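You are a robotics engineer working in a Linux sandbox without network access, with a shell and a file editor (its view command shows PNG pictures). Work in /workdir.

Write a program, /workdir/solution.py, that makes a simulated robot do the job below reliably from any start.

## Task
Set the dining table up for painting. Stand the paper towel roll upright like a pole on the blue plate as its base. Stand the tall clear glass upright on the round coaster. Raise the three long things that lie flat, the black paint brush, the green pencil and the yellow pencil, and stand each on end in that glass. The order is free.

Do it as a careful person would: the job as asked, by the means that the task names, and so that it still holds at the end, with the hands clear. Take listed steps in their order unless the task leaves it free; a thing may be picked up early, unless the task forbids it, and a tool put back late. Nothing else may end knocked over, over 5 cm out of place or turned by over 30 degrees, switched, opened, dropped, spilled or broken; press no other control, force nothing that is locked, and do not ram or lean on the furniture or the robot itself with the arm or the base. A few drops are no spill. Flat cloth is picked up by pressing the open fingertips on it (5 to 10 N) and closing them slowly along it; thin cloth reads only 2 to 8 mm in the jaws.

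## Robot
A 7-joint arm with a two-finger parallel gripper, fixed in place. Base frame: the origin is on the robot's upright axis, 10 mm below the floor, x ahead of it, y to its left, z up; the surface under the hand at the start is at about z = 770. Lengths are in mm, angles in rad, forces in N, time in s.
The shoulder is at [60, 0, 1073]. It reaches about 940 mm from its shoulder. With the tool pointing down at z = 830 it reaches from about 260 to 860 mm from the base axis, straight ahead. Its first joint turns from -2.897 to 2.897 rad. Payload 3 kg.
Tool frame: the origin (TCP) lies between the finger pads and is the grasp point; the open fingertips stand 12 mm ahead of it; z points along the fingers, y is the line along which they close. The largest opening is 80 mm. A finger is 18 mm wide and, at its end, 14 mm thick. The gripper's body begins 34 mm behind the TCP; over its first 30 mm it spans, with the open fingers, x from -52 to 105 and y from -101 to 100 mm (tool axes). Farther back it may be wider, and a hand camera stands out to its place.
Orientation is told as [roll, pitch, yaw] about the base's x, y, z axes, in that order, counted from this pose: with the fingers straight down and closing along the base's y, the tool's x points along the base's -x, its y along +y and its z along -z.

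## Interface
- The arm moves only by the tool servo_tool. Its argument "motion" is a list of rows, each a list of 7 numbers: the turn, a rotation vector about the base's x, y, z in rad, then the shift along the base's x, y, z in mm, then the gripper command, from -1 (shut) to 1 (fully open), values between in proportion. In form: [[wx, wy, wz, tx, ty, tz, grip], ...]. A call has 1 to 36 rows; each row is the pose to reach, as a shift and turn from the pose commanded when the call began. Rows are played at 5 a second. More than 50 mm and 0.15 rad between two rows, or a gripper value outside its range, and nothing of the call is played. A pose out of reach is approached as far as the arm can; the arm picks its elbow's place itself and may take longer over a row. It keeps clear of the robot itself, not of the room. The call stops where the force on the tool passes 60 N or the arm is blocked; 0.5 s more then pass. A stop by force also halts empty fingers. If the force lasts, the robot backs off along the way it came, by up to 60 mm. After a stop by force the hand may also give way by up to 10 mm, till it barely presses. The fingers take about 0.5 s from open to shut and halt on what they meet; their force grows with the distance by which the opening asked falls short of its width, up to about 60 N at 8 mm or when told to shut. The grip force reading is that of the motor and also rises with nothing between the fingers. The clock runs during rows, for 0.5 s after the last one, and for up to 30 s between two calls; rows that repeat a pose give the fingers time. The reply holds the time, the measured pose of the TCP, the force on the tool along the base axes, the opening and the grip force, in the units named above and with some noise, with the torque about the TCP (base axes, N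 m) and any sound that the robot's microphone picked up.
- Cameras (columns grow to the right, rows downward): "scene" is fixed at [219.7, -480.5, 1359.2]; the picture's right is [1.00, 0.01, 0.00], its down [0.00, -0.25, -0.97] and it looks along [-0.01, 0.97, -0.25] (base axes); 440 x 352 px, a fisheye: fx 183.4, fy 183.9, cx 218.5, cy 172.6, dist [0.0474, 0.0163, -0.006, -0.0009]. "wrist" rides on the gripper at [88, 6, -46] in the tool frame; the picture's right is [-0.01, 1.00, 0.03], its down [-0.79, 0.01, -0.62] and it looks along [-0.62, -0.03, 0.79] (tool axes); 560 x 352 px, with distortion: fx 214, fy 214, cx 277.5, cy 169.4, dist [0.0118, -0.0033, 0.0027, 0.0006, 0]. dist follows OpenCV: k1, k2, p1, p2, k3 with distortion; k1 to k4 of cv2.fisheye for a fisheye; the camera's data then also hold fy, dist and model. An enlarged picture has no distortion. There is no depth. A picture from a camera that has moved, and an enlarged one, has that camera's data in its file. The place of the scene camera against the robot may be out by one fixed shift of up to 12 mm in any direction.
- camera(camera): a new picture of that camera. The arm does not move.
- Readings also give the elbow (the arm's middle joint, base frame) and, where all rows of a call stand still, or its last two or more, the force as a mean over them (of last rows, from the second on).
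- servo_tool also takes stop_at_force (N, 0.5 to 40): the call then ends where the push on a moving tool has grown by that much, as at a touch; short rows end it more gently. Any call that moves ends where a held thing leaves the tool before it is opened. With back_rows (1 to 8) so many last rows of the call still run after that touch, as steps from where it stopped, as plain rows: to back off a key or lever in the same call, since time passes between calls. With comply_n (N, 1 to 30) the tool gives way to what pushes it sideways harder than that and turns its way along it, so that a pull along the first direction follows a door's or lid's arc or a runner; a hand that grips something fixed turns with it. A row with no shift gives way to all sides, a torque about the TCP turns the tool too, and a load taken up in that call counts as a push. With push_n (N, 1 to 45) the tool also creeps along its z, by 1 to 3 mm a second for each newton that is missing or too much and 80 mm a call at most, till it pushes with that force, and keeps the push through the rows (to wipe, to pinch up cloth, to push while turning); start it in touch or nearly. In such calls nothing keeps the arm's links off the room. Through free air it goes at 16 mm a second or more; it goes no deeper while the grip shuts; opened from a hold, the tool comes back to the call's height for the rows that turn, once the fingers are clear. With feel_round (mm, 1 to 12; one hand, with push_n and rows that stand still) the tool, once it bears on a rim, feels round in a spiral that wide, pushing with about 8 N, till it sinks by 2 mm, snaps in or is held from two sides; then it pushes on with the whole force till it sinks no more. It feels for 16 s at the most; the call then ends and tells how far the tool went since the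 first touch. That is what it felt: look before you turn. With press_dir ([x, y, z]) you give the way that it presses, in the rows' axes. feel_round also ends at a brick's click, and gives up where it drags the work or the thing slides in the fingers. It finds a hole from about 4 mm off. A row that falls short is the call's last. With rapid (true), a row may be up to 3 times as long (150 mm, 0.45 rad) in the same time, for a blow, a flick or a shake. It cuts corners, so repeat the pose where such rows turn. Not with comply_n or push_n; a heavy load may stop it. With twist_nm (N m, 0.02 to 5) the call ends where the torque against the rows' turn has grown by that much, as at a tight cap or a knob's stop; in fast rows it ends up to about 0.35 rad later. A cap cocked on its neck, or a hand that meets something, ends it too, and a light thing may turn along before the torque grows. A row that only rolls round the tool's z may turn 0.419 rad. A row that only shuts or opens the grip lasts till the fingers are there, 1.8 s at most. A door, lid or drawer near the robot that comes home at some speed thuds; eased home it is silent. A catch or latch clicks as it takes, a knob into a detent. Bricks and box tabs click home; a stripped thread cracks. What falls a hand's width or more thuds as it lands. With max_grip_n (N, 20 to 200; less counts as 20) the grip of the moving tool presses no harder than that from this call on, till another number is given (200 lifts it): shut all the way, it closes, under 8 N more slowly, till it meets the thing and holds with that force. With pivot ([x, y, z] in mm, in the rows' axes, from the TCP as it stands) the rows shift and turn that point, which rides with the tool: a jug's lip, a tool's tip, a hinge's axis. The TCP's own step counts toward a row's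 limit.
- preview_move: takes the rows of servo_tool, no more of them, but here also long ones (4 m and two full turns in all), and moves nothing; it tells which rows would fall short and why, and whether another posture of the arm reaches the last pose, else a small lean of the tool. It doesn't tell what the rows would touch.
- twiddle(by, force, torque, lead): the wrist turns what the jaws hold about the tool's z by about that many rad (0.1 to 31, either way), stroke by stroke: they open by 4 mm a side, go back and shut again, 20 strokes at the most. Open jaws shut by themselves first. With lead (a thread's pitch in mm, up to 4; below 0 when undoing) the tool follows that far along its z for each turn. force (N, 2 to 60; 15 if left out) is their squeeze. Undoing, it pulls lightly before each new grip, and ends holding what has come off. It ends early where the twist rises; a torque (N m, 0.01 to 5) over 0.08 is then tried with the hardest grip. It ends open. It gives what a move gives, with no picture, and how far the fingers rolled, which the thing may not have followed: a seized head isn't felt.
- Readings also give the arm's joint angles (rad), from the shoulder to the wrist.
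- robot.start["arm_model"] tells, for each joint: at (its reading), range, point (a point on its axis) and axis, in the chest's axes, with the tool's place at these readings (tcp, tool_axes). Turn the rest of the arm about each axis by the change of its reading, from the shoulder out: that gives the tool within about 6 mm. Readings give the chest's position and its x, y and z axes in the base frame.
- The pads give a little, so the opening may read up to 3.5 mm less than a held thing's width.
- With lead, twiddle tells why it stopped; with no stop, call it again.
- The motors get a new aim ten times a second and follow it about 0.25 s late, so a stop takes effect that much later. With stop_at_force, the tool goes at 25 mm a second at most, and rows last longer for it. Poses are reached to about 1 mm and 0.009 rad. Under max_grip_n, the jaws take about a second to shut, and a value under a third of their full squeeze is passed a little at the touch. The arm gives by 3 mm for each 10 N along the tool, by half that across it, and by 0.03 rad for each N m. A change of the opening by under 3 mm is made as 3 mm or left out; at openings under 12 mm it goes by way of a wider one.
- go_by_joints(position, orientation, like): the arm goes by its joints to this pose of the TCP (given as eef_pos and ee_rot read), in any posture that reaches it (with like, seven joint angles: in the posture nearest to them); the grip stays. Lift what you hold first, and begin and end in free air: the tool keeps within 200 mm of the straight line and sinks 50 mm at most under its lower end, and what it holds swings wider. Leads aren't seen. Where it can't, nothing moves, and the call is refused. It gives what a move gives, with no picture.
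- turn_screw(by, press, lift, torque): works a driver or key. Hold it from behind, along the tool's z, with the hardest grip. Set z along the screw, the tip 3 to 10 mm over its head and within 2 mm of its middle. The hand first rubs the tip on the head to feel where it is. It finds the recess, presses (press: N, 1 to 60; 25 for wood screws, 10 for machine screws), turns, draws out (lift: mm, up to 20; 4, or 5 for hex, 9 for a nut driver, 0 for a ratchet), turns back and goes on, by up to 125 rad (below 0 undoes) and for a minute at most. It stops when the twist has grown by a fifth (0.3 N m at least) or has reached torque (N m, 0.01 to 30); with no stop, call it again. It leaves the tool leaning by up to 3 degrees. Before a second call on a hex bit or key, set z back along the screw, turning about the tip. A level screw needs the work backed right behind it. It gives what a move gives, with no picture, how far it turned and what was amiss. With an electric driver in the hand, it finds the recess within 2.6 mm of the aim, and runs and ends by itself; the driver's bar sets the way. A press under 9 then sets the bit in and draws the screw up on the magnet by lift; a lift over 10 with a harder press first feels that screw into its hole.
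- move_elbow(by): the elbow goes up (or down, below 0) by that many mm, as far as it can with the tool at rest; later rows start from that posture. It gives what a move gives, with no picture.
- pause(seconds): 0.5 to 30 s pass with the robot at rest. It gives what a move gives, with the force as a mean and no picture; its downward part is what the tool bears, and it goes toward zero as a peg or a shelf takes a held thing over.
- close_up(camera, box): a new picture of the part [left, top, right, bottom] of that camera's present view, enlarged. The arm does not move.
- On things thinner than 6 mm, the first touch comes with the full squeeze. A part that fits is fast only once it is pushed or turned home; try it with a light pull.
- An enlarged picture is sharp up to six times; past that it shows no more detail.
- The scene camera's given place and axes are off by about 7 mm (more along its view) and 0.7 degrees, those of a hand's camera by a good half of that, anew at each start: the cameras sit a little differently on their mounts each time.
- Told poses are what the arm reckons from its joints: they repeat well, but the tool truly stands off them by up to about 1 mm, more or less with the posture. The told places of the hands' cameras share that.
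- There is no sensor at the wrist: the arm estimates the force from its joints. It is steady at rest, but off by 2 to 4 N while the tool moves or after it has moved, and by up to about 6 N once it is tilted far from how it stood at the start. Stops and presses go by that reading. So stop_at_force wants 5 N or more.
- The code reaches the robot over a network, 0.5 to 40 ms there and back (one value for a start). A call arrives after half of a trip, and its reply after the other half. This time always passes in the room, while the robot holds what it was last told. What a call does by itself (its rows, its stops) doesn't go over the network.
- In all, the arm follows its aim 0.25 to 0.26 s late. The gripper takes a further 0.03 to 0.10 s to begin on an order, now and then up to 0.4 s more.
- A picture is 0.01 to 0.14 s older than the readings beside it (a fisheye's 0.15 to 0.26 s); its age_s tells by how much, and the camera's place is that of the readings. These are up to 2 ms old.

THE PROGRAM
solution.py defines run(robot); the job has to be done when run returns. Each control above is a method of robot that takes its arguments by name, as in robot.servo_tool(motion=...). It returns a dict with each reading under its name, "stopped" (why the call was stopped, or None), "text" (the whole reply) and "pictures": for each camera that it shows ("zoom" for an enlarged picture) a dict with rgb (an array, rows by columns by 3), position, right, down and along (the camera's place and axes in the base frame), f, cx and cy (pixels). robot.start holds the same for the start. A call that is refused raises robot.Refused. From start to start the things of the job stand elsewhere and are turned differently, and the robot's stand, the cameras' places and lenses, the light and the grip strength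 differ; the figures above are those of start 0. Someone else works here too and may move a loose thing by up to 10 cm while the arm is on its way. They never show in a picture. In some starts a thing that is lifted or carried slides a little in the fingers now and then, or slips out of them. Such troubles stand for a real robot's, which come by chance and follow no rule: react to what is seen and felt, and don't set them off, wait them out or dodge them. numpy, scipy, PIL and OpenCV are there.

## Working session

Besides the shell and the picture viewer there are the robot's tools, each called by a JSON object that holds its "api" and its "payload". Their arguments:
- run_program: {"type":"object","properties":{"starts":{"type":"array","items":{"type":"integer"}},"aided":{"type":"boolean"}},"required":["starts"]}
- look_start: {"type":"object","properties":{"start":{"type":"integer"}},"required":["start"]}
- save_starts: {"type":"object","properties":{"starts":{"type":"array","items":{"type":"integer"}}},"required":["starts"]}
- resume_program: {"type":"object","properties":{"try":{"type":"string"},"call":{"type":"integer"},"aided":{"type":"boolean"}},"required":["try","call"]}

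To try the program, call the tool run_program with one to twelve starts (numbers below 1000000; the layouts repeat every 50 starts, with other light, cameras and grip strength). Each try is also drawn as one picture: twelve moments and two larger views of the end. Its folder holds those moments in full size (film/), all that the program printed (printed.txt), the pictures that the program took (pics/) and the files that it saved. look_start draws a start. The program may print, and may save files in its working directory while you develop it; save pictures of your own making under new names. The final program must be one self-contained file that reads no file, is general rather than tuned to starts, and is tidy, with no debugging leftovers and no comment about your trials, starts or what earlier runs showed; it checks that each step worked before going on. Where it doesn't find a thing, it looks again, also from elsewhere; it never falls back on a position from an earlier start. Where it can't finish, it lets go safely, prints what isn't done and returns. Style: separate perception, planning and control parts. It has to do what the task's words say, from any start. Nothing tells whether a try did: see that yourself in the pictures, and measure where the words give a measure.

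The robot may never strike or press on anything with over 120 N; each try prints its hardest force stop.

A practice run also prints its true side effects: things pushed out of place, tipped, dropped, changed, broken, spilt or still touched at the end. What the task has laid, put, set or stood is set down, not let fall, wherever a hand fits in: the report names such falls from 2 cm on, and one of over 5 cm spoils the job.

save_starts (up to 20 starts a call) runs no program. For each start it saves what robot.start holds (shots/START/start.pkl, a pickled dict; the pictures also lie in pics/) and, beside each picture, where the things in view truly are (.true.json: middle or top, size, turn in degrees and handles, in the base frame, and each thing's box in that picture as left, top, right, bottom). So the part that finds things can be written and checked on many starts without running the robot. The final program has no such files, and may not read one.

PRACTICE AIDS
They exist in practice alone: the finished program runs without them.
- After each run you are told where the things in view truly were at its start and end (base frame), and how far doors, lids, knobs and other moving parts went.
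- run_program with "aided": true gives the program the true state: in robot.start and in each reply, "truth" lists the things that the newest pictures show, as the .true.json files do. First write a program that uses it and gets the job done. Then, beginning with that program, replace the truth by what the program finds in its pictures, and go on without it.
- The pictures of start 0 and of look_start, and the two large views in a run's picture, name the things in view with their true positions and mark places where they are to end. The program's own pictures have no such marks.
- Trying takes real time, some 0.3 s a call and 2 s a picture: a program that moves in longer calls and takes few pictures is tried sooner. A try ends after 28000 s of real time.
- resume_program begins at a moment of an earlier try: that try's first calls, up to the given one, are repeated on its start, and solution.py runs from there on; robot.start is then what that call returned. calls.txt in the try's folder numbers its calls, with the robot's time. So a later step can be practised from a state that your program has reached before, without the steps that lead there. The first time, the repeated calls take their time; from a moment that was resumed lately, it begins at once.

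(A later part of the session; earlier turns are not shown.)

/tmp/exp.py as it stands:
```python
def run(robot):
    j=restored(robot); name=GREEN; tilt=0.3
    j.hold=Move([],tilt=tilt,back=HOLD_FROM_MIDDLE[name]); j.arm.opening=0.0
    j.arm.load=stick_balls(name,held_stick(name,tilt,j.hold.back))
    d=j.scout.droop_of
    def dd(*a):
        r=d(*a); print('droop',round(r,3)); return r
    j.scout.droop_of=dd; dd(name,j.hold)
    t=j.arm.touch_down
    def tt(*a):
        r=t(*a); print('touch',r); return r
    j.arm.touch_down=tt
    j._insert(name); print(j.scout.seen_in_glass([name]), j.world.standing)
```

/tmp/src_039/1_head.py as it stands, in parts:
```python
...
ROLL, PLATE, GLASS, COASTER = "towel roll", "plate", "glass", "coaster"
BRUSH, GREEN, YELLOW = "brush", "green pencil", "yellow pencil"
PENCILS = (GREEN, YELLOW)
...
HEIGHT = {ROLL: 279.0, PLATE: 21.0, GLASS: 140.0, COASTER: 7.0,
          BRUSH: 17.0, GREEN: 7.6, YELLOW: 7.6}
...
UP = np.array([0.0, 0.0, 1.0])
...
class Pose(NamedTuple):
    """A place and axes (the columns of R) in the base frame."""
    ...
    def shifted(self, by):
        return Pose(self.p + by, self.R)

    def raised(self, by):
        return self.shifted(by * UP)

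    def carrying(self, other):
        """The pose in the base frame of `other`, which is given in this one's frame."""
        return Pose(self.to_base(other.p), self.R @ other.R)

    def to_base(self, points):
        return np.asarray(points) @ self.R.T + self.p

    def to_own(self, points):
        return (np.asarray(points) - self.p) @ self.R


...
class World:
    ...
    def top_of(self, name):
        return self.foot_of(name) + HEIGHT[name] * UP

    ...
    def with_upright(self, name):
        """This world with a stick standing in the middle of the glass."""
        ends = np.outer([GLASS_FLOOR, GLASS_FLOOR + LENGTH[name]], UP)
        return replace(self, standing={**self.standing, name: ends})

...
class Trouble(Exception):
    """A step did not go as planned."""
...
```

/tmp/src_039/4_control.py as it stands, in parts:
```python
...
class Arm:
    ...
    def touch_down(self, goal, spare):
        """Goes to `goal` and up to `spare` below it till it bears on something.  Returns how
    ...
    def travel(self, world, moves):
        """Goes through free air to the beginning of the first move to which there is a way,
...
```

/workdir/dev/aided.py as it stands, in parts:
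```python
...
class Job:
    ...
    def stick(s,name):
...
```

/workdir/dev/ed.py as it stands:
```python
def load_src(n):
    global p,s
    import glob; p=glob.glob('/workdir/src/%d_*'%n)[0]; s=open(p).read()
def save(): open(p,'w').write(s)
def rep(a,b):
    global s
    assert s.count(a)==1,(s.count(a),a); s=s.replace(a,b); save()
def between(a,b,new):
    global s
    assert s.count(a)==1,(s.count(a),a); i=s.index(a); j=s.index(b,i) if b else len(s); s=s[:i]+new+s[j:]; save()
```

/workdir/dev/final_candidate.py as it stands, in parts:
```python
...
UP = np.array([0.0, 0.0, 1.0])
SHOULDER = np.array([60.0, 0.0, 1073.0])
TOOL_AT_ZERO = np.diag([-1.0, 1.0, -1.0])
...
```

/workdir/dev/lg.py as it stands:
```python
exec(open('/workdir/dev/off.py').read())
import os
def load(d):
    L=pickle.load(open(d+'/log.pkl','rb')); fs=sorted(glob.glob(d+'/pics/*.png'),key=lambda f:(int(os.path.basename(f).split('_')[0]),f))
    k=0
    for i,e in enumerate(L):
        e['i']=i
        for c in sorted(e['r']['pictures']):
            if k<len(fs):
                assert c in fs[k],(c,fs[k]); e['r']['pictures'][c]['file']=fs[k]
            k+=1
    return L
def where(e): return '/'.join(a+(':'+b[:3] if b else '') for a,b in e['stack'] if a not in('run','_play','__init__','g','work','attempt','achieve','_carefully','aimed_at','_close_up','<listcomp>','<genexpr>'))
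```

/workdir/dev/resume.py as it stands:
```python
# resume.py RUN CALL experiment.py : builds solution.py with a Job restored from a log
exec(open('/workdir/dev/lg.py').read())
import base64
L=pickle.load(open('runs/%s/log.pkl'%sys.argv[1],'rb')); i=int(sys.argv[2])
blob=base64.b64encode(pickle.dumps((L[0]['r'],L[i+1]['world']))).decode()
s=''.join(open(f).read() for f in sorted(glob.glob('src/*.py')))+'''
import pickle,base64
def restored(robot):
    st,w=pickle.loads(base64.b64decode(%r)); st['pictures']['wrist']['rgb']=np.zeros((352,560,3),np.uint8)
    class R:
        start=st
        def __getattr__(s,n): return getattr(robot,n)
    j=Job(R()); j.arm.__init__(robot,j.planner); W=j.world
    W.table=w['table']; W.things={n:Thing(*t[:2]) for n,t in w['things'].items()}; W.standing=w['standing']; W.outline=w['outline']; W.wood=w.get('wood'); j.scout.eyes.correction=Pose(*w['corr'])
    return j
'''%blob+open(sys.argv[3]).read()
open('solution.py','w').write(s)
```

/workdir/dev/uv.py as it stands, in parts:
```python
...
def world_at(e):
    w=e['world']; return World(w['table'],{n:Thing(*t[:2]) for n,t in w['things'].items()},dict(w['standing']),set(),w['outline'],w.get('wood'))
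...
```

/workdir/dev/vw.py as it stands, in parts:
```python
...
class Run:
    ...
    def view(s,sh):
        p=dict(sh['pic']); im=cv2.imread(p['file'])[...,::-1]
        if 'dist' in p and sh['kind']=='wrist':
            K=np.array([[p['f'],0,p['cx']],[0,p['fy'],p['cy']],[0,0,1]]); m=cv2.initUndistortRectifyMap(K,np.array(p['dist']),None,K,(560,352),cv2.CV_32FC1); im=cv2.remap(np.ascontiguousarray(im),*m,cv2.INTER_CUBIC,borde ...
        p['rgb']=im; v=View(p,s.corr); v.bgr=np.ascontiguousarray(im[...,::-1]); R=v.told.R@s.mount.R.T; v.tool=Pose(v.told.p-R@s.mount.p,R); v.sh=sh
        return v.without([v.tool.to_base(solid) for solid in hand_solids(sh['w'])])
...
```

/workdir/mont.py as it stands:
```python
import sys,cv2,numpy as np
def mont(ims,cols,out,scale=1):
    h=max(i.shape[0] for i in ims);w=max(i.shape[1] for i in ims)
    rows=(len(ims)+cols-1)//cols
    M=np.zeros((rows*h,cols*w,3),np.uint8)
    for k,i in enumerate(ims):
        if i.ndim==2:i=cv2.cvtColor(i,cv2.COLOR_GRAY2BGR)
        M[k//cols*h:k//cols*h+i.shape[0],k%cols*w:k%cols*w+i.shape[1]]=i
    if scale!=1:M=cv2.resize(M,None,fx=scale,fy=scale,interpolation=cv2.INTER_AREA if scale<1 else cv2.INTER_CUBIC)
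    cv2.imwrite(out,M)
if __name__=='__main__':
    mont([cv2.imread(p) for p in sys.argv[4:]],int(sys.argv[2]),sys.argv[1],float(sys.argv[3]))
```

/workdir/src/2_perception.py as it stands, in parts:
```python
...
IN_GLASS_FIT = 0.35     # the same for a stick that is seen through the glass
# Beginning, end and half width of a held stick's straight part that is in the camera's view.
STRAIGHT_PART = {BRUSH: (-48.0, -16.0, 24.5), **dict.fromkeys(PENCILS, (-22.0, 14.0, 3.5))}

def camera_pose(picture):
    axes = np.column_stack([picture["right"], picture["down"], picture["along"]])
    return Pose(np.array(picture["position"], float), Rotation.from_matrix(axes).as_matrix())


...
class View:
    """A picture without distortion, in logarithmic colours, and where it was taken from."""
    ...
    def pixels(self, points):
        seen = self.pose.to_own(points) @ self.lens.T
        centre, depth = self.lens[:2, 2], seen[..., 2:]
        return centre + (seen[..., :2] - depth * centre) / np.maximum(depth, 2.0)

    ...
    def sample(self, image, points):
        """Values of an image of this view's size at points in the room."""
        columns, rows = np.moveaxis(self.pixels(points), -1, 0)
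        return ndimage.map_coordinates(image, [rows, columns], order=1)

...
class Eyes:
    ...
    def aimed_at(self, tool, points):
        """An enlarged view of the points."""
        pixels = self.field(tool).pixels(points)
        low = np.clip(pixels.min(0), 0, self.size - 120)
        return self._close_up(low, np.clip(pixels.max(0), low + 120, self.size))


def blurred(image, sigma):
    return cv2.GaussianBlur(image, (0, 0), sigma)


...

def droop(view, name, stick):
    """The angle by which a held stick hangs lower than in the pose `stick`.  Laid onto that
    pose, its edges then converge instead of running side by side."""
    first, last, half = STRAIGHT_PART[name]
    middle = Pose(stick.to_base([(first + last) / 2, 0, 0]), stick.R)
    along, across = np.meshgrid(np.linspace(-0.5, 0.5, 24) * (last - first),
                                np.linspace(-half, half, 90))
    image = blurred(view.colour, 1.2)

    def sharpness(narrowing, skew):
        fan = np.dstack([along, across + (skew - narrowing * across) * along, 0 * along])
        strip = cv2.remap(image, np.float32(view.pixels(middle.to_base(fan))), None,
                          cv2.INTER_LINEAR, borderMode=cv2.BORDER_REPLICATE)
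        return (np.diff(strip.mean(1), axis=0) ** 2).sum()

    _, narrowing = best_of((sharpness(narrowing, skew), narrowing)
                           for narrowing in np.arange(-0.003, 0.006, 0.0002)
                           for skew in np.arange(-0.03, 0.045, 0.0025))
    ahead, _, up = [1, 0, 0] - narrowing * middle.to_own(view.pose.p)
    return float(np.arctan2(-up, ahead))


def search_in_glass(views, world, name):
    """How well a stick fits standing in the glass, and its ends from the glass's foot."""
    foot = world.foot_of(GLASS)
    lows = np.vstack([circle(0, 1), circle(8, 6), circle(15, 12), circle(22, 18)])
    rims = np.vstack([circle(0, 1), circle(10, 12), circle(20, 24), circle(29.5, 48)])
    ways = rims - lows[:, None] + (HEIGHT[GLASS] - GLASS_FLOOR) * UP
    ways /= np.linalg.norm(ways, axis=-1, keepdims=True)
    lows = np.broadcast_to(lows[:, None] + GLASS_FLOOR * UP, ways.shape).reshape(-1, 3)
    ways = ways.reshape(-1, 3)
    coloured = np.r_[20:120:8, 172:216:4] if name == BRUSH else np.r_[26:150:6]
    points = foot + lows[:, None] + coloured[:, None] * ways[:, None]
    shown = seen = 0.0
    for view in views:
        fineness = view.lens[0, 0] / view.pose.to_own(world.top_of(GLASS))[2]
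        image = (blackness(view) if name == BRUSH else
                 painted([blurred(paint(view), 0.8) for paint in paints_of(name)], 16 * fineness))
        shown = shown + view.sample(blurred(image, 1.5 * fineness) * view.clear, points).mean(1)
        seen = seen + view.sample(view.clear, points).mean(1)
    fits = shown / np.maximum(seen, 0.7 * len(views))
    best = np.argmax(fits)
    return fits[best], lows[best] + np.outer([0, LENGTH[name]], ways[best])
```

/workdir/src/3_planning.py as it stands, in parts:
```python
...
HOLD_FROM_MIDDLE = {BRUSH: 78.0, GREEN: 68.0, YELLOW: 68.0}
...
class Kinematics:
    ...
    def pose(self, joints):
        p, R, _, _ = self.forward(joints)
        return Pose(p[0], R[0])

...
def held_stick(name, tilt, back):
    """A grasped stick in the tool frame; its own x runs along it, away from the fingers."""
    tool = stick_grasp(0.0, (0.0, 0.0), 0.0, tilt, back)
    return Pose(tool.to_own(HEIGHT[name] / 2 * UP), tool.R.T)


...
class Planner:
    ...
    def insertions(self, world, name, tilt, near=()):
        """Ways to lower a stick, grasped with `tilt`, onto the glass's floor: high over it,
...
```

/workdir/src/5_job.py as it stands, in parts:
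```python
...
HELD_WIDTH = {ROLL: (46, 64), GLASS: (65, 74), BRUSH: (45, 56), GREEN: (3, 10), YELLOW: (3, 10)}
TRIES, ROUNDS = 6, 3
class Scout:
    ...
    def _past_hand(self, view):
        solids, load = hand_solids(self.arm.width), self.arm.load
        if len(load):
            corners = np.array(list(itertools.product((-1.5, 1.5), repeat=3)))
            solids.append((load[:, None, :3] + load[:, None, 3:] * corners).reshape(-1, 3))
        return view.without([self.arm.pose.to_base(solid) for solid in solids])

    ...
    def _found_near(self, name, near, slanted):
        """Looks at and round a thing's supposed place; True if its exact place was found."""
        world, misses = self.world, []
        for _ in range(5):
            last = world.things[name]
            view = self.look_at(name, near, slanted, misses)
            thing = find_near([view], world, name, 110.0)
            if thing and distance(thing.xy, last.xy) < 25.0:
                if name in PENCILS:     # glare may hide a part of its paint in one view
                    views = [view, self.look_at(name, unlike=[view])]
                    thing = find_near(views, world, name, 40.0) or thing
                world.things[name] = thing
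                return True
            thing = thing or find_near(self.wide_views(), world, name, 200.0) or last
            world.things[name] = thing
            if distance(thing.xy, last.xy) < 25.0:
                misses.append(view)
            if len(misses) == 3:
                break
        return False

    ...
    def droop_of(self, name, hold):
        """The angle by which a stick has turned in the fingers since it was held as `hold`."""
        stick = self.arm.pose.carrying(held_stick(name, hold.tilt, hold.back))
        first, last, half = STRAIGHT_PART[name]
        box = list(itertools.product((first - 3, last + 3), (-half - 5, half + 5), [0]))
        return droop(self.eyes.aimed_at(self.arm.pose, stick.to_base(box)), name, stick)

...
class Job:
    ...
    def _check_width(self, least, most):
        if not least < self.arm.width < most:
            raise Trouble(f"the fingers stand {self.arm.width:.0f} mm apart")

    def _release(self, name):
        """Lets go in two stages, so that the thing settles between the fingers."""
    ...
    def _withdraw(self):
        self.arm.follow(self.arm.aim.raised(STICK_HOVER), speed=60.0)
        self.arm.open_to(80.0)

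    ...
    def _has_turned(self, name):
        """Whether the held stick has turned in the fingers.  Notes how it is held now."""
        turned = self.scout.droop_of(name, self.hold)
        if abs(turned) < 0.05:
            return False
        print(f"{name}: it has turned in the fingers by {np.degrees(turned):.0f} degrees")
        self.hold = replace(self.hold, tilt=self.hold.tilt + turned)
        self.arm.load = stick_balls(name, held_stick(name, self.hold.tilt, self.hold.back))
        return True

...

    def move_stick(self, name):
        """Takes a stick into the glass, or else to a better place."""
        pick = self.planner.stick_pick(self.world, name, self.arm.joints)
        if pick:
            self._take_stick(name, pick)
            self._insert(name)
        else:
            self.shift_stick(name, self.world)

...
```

View /tmp/s.png

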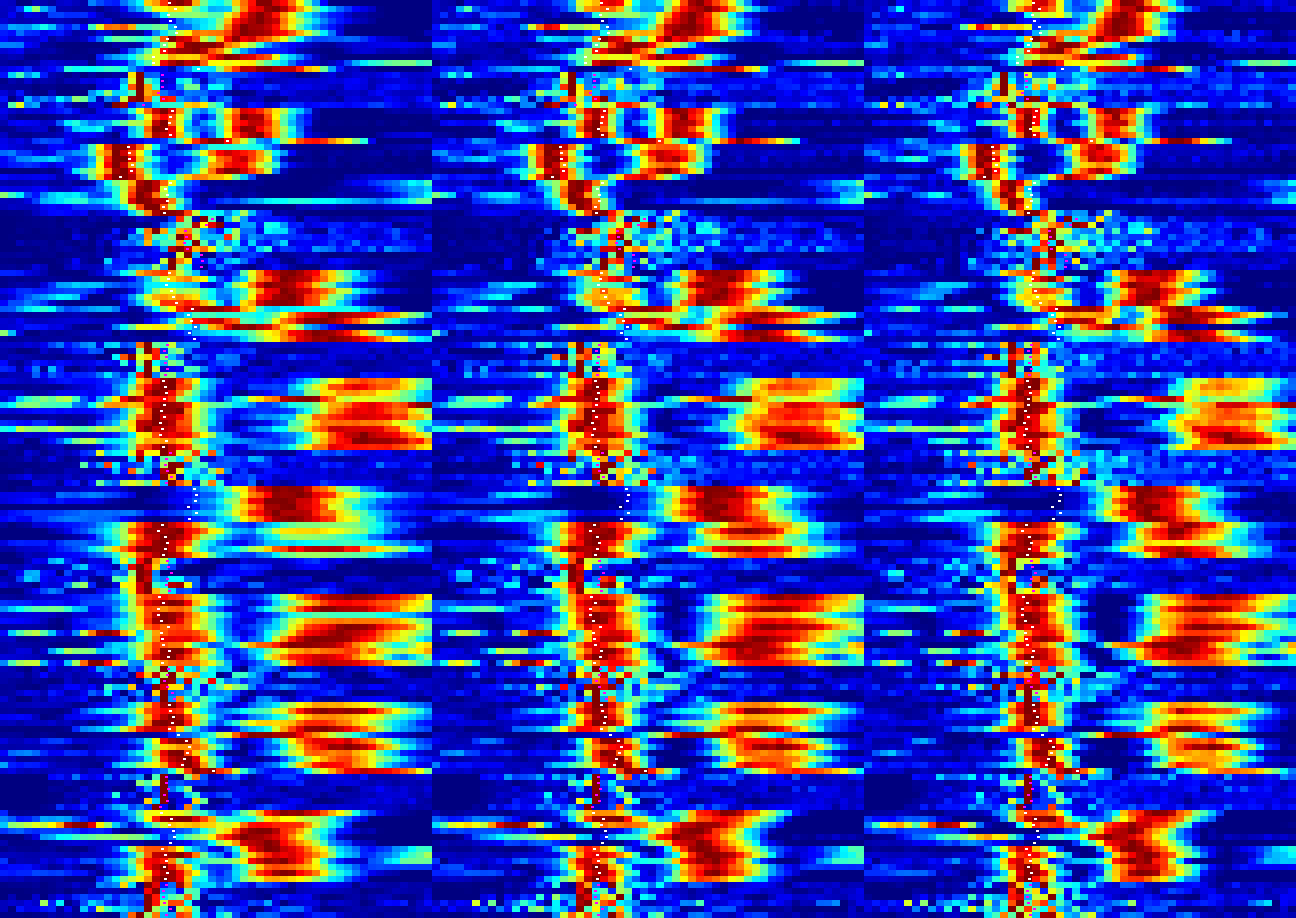

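```bash
cd /workdir && export OMP_NUM_THREADS=1 OPENBLAS_NUM_THREADS=1 && cat > /tmp/sc.py <<'E'
exec(open('/workdir/dev/uv.py').read())
import re
for d in sorted(glob.glob('runs/03[789]_*')):
    L=pickle.load(open(d+'/log.pkl','rb')); p=L[0]['r']['pictures']['scene']; cam=camera_pose(p); W=world_at(L[-1])
    if GLASS not in W.things: continue
    g=W.top_of(GLASS)+150*UP; v=cam.p-g; b=np.degrees(np.arctan2(v[1],v[0]))
    hs=[int(h) for h in re.findall(r'travel <_insert Move\(c\S+ h(\d+)',open(d+'/dbg.txt').read())]
    o=cam.to_own(g)
    print(d[-3:],np.round(cam.p).astype(int),'d%.0f off%.0f'%(np.linalg.norm(v),np.degrees(np.arccos(o[2]/np.linalg.norm(o)))),[int((h-b+180)%360-180) for h in hs],end=' | ')
print(p.keys())
E
python /tmp/sc.py
```

```text
476 [ 231  499 1346] d438 off36 [-138, -168, -153] | 477 [ 385  653 1501] d484 off71 [44, 89, 74] | 478 [ 414  641 1343] d575 off35 [-137, 147, 162] | 479 [ 225 -647 1340] d448 off36 [-2, -2, -32] | 480 [ 231 -502 1337] d531 off45 [59, 59, 59] | 481 [  49 -484 1344] d759 off41 [84, 114, 39] | 482 [ 413  634 1358] d672 off35 [-150, -150, -150] | 483 [ 229 -635 1509] d514 off35 [-45, -60, -60, -45] | 484 [ 411 -488 1508] d1300 off39 [] | 485 [ 406 -488 1335] d773 off27 [28, 13, 28] | 486 [ 415  498 1333] d630 off45 [136, 166, 136] | 487 [  59  482 1360] d768 off33 [90, 150, 150] | 479 [ 225 -647 1340] d448 off36 [-2, -2, -17] | 484 [ 411 -488 1508] d1154 off49 [77, 62, 77] | 488 [ 222 -630 1364] d882 off39 [40, 25, 40] | 489 [ 406 -631 1347] d683 off25 [-2, -17, -2] | 490 [  60  488 1346] d676 off19 [152, 137, 152] | 491 [ 411 -484 1342] d710 off24 [54, 69, 99] | 492 [  62 -650 1340] d683 off52 [76, 61, 61] | 493 [  49  637 1490] d917 off40 [-176, 123, 123] | 494 [ 415  642 1342] d786 off36 [139, 154, 139] | 495 [ 233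 -644 1507] d832 off33 [39, 24, 24] | 496 [ 415 -488 1514] d841 off36 [45, 30, 45] | 497 [ 230  648 1492] d915 off44 [162, 147, 162] | 498 [ 219 -630 1359] d805 off38 [31, 16, 31] | 499 [ 221 -639 1503] d874 off29 [78, 63, 63, 108] | 500 [  58 -482 1362] d828 off31 [52, 67, 52] | 501 [ 237 -639 1348] d740 off34 [31, 16, 31] | 502 [ 399  638 1330] d739 off37 [160, 175, 160] | 503 [ 410  501 1498] d767 off55 [163, 148, 163] | 504 [ 231 -646 1503] d841 off32 [-23, -8, -68] | 505 [ 222 -630 1357] d1050 off27 [37, 52, 67] | 506 [ 392 -647 1496] d497 off46 [-2, -17, -2] | 507 [  61 -634 1345] d899 off1 [77, 77, 77, 107] | 508 [  52 -631 1339] d803 off34 [58, 73, 43] | 509 [ 233  498 1344] d666 off32 [125, 140, 125] | dict_keys(['position', 'right', 'down', 'along', 'f', 'cx', 'cy', 'fy', 'dist', 'model', 'age_s'])
```

```bash
cd /workdir && export OMP_NUM_THREADS=1 OPENBLAS_NUM_THREADS=1 && cat > dev/droop.py <<'E'
def droop5(view,name,held,gam=1.0,tol=0.04,part=None):
    first,last,half=part or STRAIGHT_PART[name]; along=np.linspace(first,last,60); step=0.02
    c=blurred((np.exp(view.colour)/267)**gam,1.0)
    ends=[];sc=[]
    for side in (-1,1):
        across=side*(half-0.3)+np.arange(-2.2,2.2,step)
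        P=np.stack(np.broadcast_arrays(along[:,None],across,1.0 if name!=BRUSH else 7.),-1)
        px=view.pixels(held.to_base(P))
        strip=np.dstack([ndimage.map_coordinates(c[...,k],[px[...,1],px[...,0]],order=1,mode='nearest') for k in range(3)])
        g=np.linalg.norm(ndimage.gaussian_filter1d(strip,4,axis=1,order=1),axis=-1)
        peaks=(g==ndimage.maximum_filter1d(g,21,axis=1))*g/(g+0.0008)
        e=np.float32(ndimage.gaussian_filter1d(peaks,tol/step,axis=1))*tol/step*2.5
        best=[]
        for sl in np.arange(-45,45,0.5):
            w=cv2.warpAffine(e,np.float32([[1,sl/29.5,-sl],[0,1,0]]),e.shape[::-1],None,cv2.INTER_LINEAR|cv2.WARP_INVERSE_MAP).mean(0)
            best.append((w.max(),across[w.argmax()],sl*step))
        s,y,k=max(best); sc.append(s); ends.append(held.to_base([[first,y-k,P[0,0,2]],[last,y+k,P[0,0,2]]])-view.pose.p)
    d=np.cross(np.cross(*ends[0]),np.cross(*ends[1]))@held.R
    return np.arctan(-d[2]/d[0]),min(sc)
E
cat > /tmp/dd2.py <<'E'
exec(open('/workdir/dev/uv.py').read()); exec(open('dev/droop.py').read())
G=pickle.load(open('dev/droop2.pkl','rb'))
f=lambda a:' '.join('%3.0f'%(100*v) for v in a); E=[]
for g in G:
    V=[]; n=g['name']
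    for x in g['pics']:
        p=dict(x['pic']); p['rgb']=cv2.imread(p['file'])[...,::-1]; v=View(p); v.pose=Pose(*g['mount']).carrying(Pose(*g['corr'])); V.append(v)
    held=held_stick(n,g['tilt'],HOLD_FROM_MIDDLE[n]); C=np.array([held.to_own(x['c']) for x in g['pics']]); true=np.arctan2(-(C[:,2]),C[:,0]+HOLD_FROM_MIDDLE[n])
    o=np.array([[droop5(v,n,held,**k) for v in V[2:8]] for k in (dict(gam=0.5),dict(),dict(gam=2))])
    if n!=BRUSH: E.append(o[...,0]-true[2:8])
    print(g['id'],n[0],g['tilt'],f(true[2:8]),'|',f(o[1,:,0]),'|',f(o[1,:,1]))
print(np.round(np.percentile(abs(np.hstack(E)),[50,75,90,95,100],axis=1).T,3))
E
python /tmp/dd2.py
```

```text
499:135 g 0.3   1   2   1   1   2   2 |  -1   1   2  -1   1  -3 |  74  88  61  72  76  55
499:178 y 0.3   1   0   0  -2  -2   7 |   0  -2  -1  -0  -5   5 |  58  68  51  66  71  39
499:222 b 0.5  -0  -0  -0  -1  -0  -4 |   1  -2  -1  -0   2  -2 |  46  46  56  51  43  58
507:178 g 0.3   2   1   1   0   1  12 |   1  -1  -1  -1   0  12 |  85  90  78  87  89  84
507:264 g 0.5  -7  -6  -6  -6  -6  -8 |  -6  -7  -8  -7  -7  -7 |  88  84  85  86  83  84
507:307 y 0.5   1   0   1   1  -0   0 |   0  -0   0   0  -3   0 |  73  83  85  85  88  82
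507:354 b 0.3   9   8   4   4   4   4 |   4   7   4   4   4   7 |  45  57  43  54  51  53
507:511 b 0.5   7   7   7 |   6   6   4 |  43  49  66
511:114 g 0.3   1   1   1   1   2   2 |  -1   1   4  -1   1   1 |  86  81  66  79  76  83
511:159 y 0.3   5   5   5   6   5   6 |   3   2   1  -7   5   2 |  55  75  70  78  66  66
511:207 b 0.7   1   0   1   0   1   0 |  -1   0  -0  -0  -1   0 |  46  37  31  36  47  45
513:113 g 0.5  -0   0   0   0   0  -1 |   1   0  -1   8  -0   1 |  84  85  71  68  70  83
513:158 y 0.5   0  -1  -0  -1   1  -0 |  -1   1  -1  -2  -4  -1 |  78  79  68  79  64  78
513:203 b 0.5   1   0   0   1   1   0 |   3   2   2   1   1   4 |  43  57  35  59  46  46
514:109 g 0.5   6   6   6   5   6   5 |   5   6   5   3   5   5 |  85  80  84  70  58  80
514:168 y 0.5  -0  -1   0   1   0  -0 |  -3   0   0  -0   0  -3 |  71  90  81  81  77  69
514:213 b 0.7   1   1   1   1   1   1 |   0  -1  -4   1  -1   1 |  43  41  35  44  41  43
515:115 g 0.5  -1  -0  -1  -1  -1   1 |   1  -1   1   1   0   1 |  78  81  84  72  73  84
515:157 y 0.3  -0  -0  -0   1   1  -0 |  -1  -2  -2 -53  -3  -2 |  86  82  78  56  72  88
515:202 b 0.3   1   1   0   1   2   2 |   2  -2   2  -1  -0   3 |  41  41  51  43  42  37
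516:126 g 0.7   1   1   2   2   1   3 |   1   2   2  -1   0  -0 |  84  77  87  83  80  81
516:179 y 0.5   4   5   4   4   3   9 |  -2   0   0  -5   1   5 |  80  83  78  85  61  84
516:224 b 0.5   0   0   1   0   1  -1 |   0   1   0  -0   1   0 |  35  44  44  39  54  37
517:128 g 0.5  -0   1   1   2   2   1 |  -1  -1  -0   3  -5  -0 |  85  80  79  65  49  86
517:171 y 0.3  -0   0   1   0   1   0 |  -0  -0  -0  -1  -1  -0 |  78  83  82  84  84  80
517:233 b 0.5   0  -0  -0   0   1   0 |   0   0   1  -2   1   1 |  59  46  44  30  51  59
[[0.013 0.03  0.052 0.087 0.595]
 [0.013 0.023 0.043 0.057 0.538]
 [0.011 0.024 0.035 0.047 0.132]]
```

```bash
cd /workdir && export OMP_NUM_THREADS=1 OPENBLAS_NUM_THREADS=1 && cat > /tmp/e.py <<'E'
exec(open('/workdir/dev/ed.py').read())
load_src(2)
between('def droop(view, name, stick):','def search_in_glass','''def straightest_edge(view, pose, length):
    """The ends of the straightest edge that runs within about 2 mm of a pose's x axis."""
    along, across = np.linspace(-length / 2, length / 2, 60), np.arange(-110, 110) * 0.02
    strip = pose.to_base(np.dstack(np.broadcast_arrays(along[:, None], across, 0.0)))
    light = blurred(np.exp(2 * view.colour), 1.0)
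    colours = np.dstack([view.sample(light[..., channel], strip) for channel in range(3)])
    change = np.linalg.norm(ndimage.gaussian_filter1d(colours, 4, axis=1, order=1), axis=-1)
    crests = (change == ndimage.maximum_filter1d(change, 21, axis=1)) * change / (change + 60)
    slants = np.linspace(-0.05, 0.05, 161)
    columns = np.arange(len(across)) + np.outer(slants, along)[..., None] / 0.02
    cells = np.broadcast_arrays(np.arange(len(along))[:, None], columns)
    fits = ndimage.map_coordinates(ndimage.gaussian_filter1d(crests, 2), cells, order=1).mean(1)
    slant, column = np.unravel_index(np.argmax(fits), fits.shape)
    return pose.to_base([(x, across[column] + slants[slant] * x, 0) for x in along[[0, -1]]])


def droop(view, name, stick):
    """The angle by which a held stick hangs lower than in the pose `stick`, from the point
    towards which its two edges converge."""
    middle, length, half = STRAIGHT_PART[name]
    sides = stick.to_base([(middle, y, 0.35 * HEIGHT[name]) for y in (-half, half)])
    normals = [np.cross(*(straightest_edge(view, Pose(side, stick.R), length) - view.pose.p))
               for side in sides]
    ahead, _, up = np.cross(*normals) @ stick.R
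    return float(np.arctan2(-up * np.sign(ahead), abs(ahead)))


''')
between('''# Beginning, end and half''','''

def camera_pose''','''# Middle, length and half width of a held stick's straight part that is in the camera's view.
STRAIGHT_PART = {BRUSH: (-32.0, 32.0, 24.3), GREEN: (-9.0, 42.0, 3.2), YELLOW: (-9.0, 42.0, 3.2)}
''')
load_src(5)
rep('''        first, last, half = STRAIGHT_PART[name]
        box = list(itertools.product((first - 3, last + 3), (-half - 5, half + 5), [0]))
        return droop(self.eyes.aimed_at(self.arm.pose, stick.to_base(box)), name, stick)
''','''        middle, length, half = STRAIGHT_PART[name]
        box = [middle, 0, 0] + CORNERS * [length / 2 + 1, half + 4, HEIGHT[name] / 2]
        return droop(self.eyes.aimed_at(self.arm.pose, stick.to_base(box)), name, stick)
''')
rep('''            corners = np.array(list(itertools.product((-1.5, 1.5), repeat=3)))
            solids.append((load[:, None, :3] + load[:, None, 3:] * corners).reshape(-1, 3))
''','''            solids.append((load[:, None, :3] + 1.5 * load[:, None, 3:] * CORNERS).reshape(-1, 3))
''')
rep('''        turned = self.scout.droop_of(name, self.hold)
        if abs(turned) < 0.05:''','''        turned = float(np.clip(self.scout.droop_of(name, self.hold), -0.3, 0.3))
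        if abs(turned) < 0.06:''')
between('''        for _ in range(5):
            move = arm.travel(world, moves)''','''    def move_stick''','''        heights = []
        for _ in range(TRIES):
            move = arm.travel(world, moves)
            if self._has_turned(name):
                moves = self.planner.insertions(world, name, self.hold.tilt, [arm.joints])
                continue
            above, _, end, away = move.poses
            height = arm.touch_down(end, 10.0)
            self._check_width(*HELD_WIDTH[name])
            if height is None or height < -6.0:
                arm.move(above)
                break
            # A stick that has slid down in the fingers meets the floor early, but always alike.
            if height < (30.0 if np.isclose(heights, height, atol=0.8).any() else 17.0):
                arm.move(arm.aim.raised(0.5))
                self._release(name)
                world.standing = world.with_upright(name).standing
                arm.move(arm.aim.shifted(away.p - end.p), speed=60.0)
                self._withdraw()
                return
            arm.move(above)
            heights.append(height)
            moves = [other for other in moves if other is not move]
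        raise Trouble("it did not come down on the glass's floor")

''')
load_src(1)
rep('''SHOULDER = np''','''CORNERS = np.array(list(itertools.product((-1.0, 1.0), repeat=3)))
SHOULDER = np''')
E
python /tmp/e.py; cat > /tmp/dd2.py <<'E'
exec(open('/workdir/dev/uv.py').read())
for n in PENCILS: STRAIGHT_PART[n]=(-4.,36.,3.2)
G=pickle.load(open('dev/droop2.pkl','rb')); E={0:[],1:[]}
for g in G:
    V=[]; n=g['name']
    for x in g['pics']:
        p=dict(x['pic']); p['rgb']=cv2.imread(p['file'])[...,::-1]; v=View(p); v.pose=Pose(*g['mount']).carrying(Pose(*g['corr'])); V.append(v)
    held=held_stick(n,g['tilt'],HOLD_FROM_MIDDLE[n]); C=np.array([held.to_own(x['c']) for x in g['pics']]); true=np.arctan2(-(C[:,2]),C[:,0]+HOLD_FROM_MIDDLE[n])
    t=time.time(); E[n==BRUSH]+=list(np.array([droop(v,n,held) for v in V[2:8]])-true[2:8]); T=time.time()-t
for k in E: print(np.round(np.percentile(np.abs(E[k]),[50,75,90,95,100]),3),np.mean(E[k]),T/6)
E
python /tmp/dd2.py; python dev/resume.py 039_start507 134 /tmp/exp.py
```

```text
[0.011 0.022 0.037 0.042 0.127] -0.011779475057652833 0.11327004432678223
[0.01  0.015 0.026 0.034 0.046] 0.001704556873474887 0.11327004432678223
```

{"api": "resume_program", "payload": {"try": "039_start507", "call": 134}}

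```text
start 507: the program ran to its end; ended at 238 s after 25 calls; force stops 0; side effects: none; picture: runs/043_start507/film.png
truly, at the start (base frame, mm): paper towel roll middle [852.0, -158.0, 897.0], turned 103.0 degrees; waffle plate middle [606.0, -315.0, 770.0], turned 88.0 degrees; water glass middle [740.0, 209.0, 827.0], turned 46.0 degrees; coaster middle [515.0, 85.0, 761.0], turned 154.0 degrees; paint brush middle [430.0, -133.0, 765.0], turned 96.0 degrees; pencil middle [400.0, 158.0, 761.0], turned 106.0 degrees
truly, at the end (base frame, mm): paper towel roll middle [607.0, -315.0, 909.0], turned 87.0 degrees; waffle plate middle [607.0, -315.0, 770.0], turned 88.0 degrees; water glass middle [515.0, 85.0, 834.0], turned 43.0 degrees; coaster middle [515.0, 85.0, 761.0], turned 154.0 degrees; paint brush middle [463.0, -125.0, 765.0], turned 163.0 degrees; pencil middle [493.0, 98.0, 859.0], turned -32.0 degrees; pencil middle [400.0, 158.0, 761.0], turned 106.0 degrees
droop 0.173
droop 0.166
green pencil: it has turned in the fingers by 10 degrees
droop -0.008
touch 8.844846693910654
{'green pencil'} {'green pencil': array([[-12.99038106,   7.5       ,   9.        ],
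       [-29.37783732,  16.96130228, 179.95594472]])}
```

```bash
cd /workdir && cat dev/build.sh && dev/build.sh && wc -l solution.py src/* && python -c "import ast;ast.parse(open('solution.py').read())"
```

```text
#!/bin/sh
cd /workdir && cat src/*.py > solution.py && if [ "$1" != final ]; then cat dev/rec.py >> solution.py; fi; python -c "import ast;ast.parse(open('solution.py').read())"; wc -l solution.py
2174 solution.py
  2174 solution.py
   210 src/1_head.py
   555 src/2_perception.py
   650 src/3_planning.py
   141 src/4_control.py
   569 src/5_job.py
  4299 total
```

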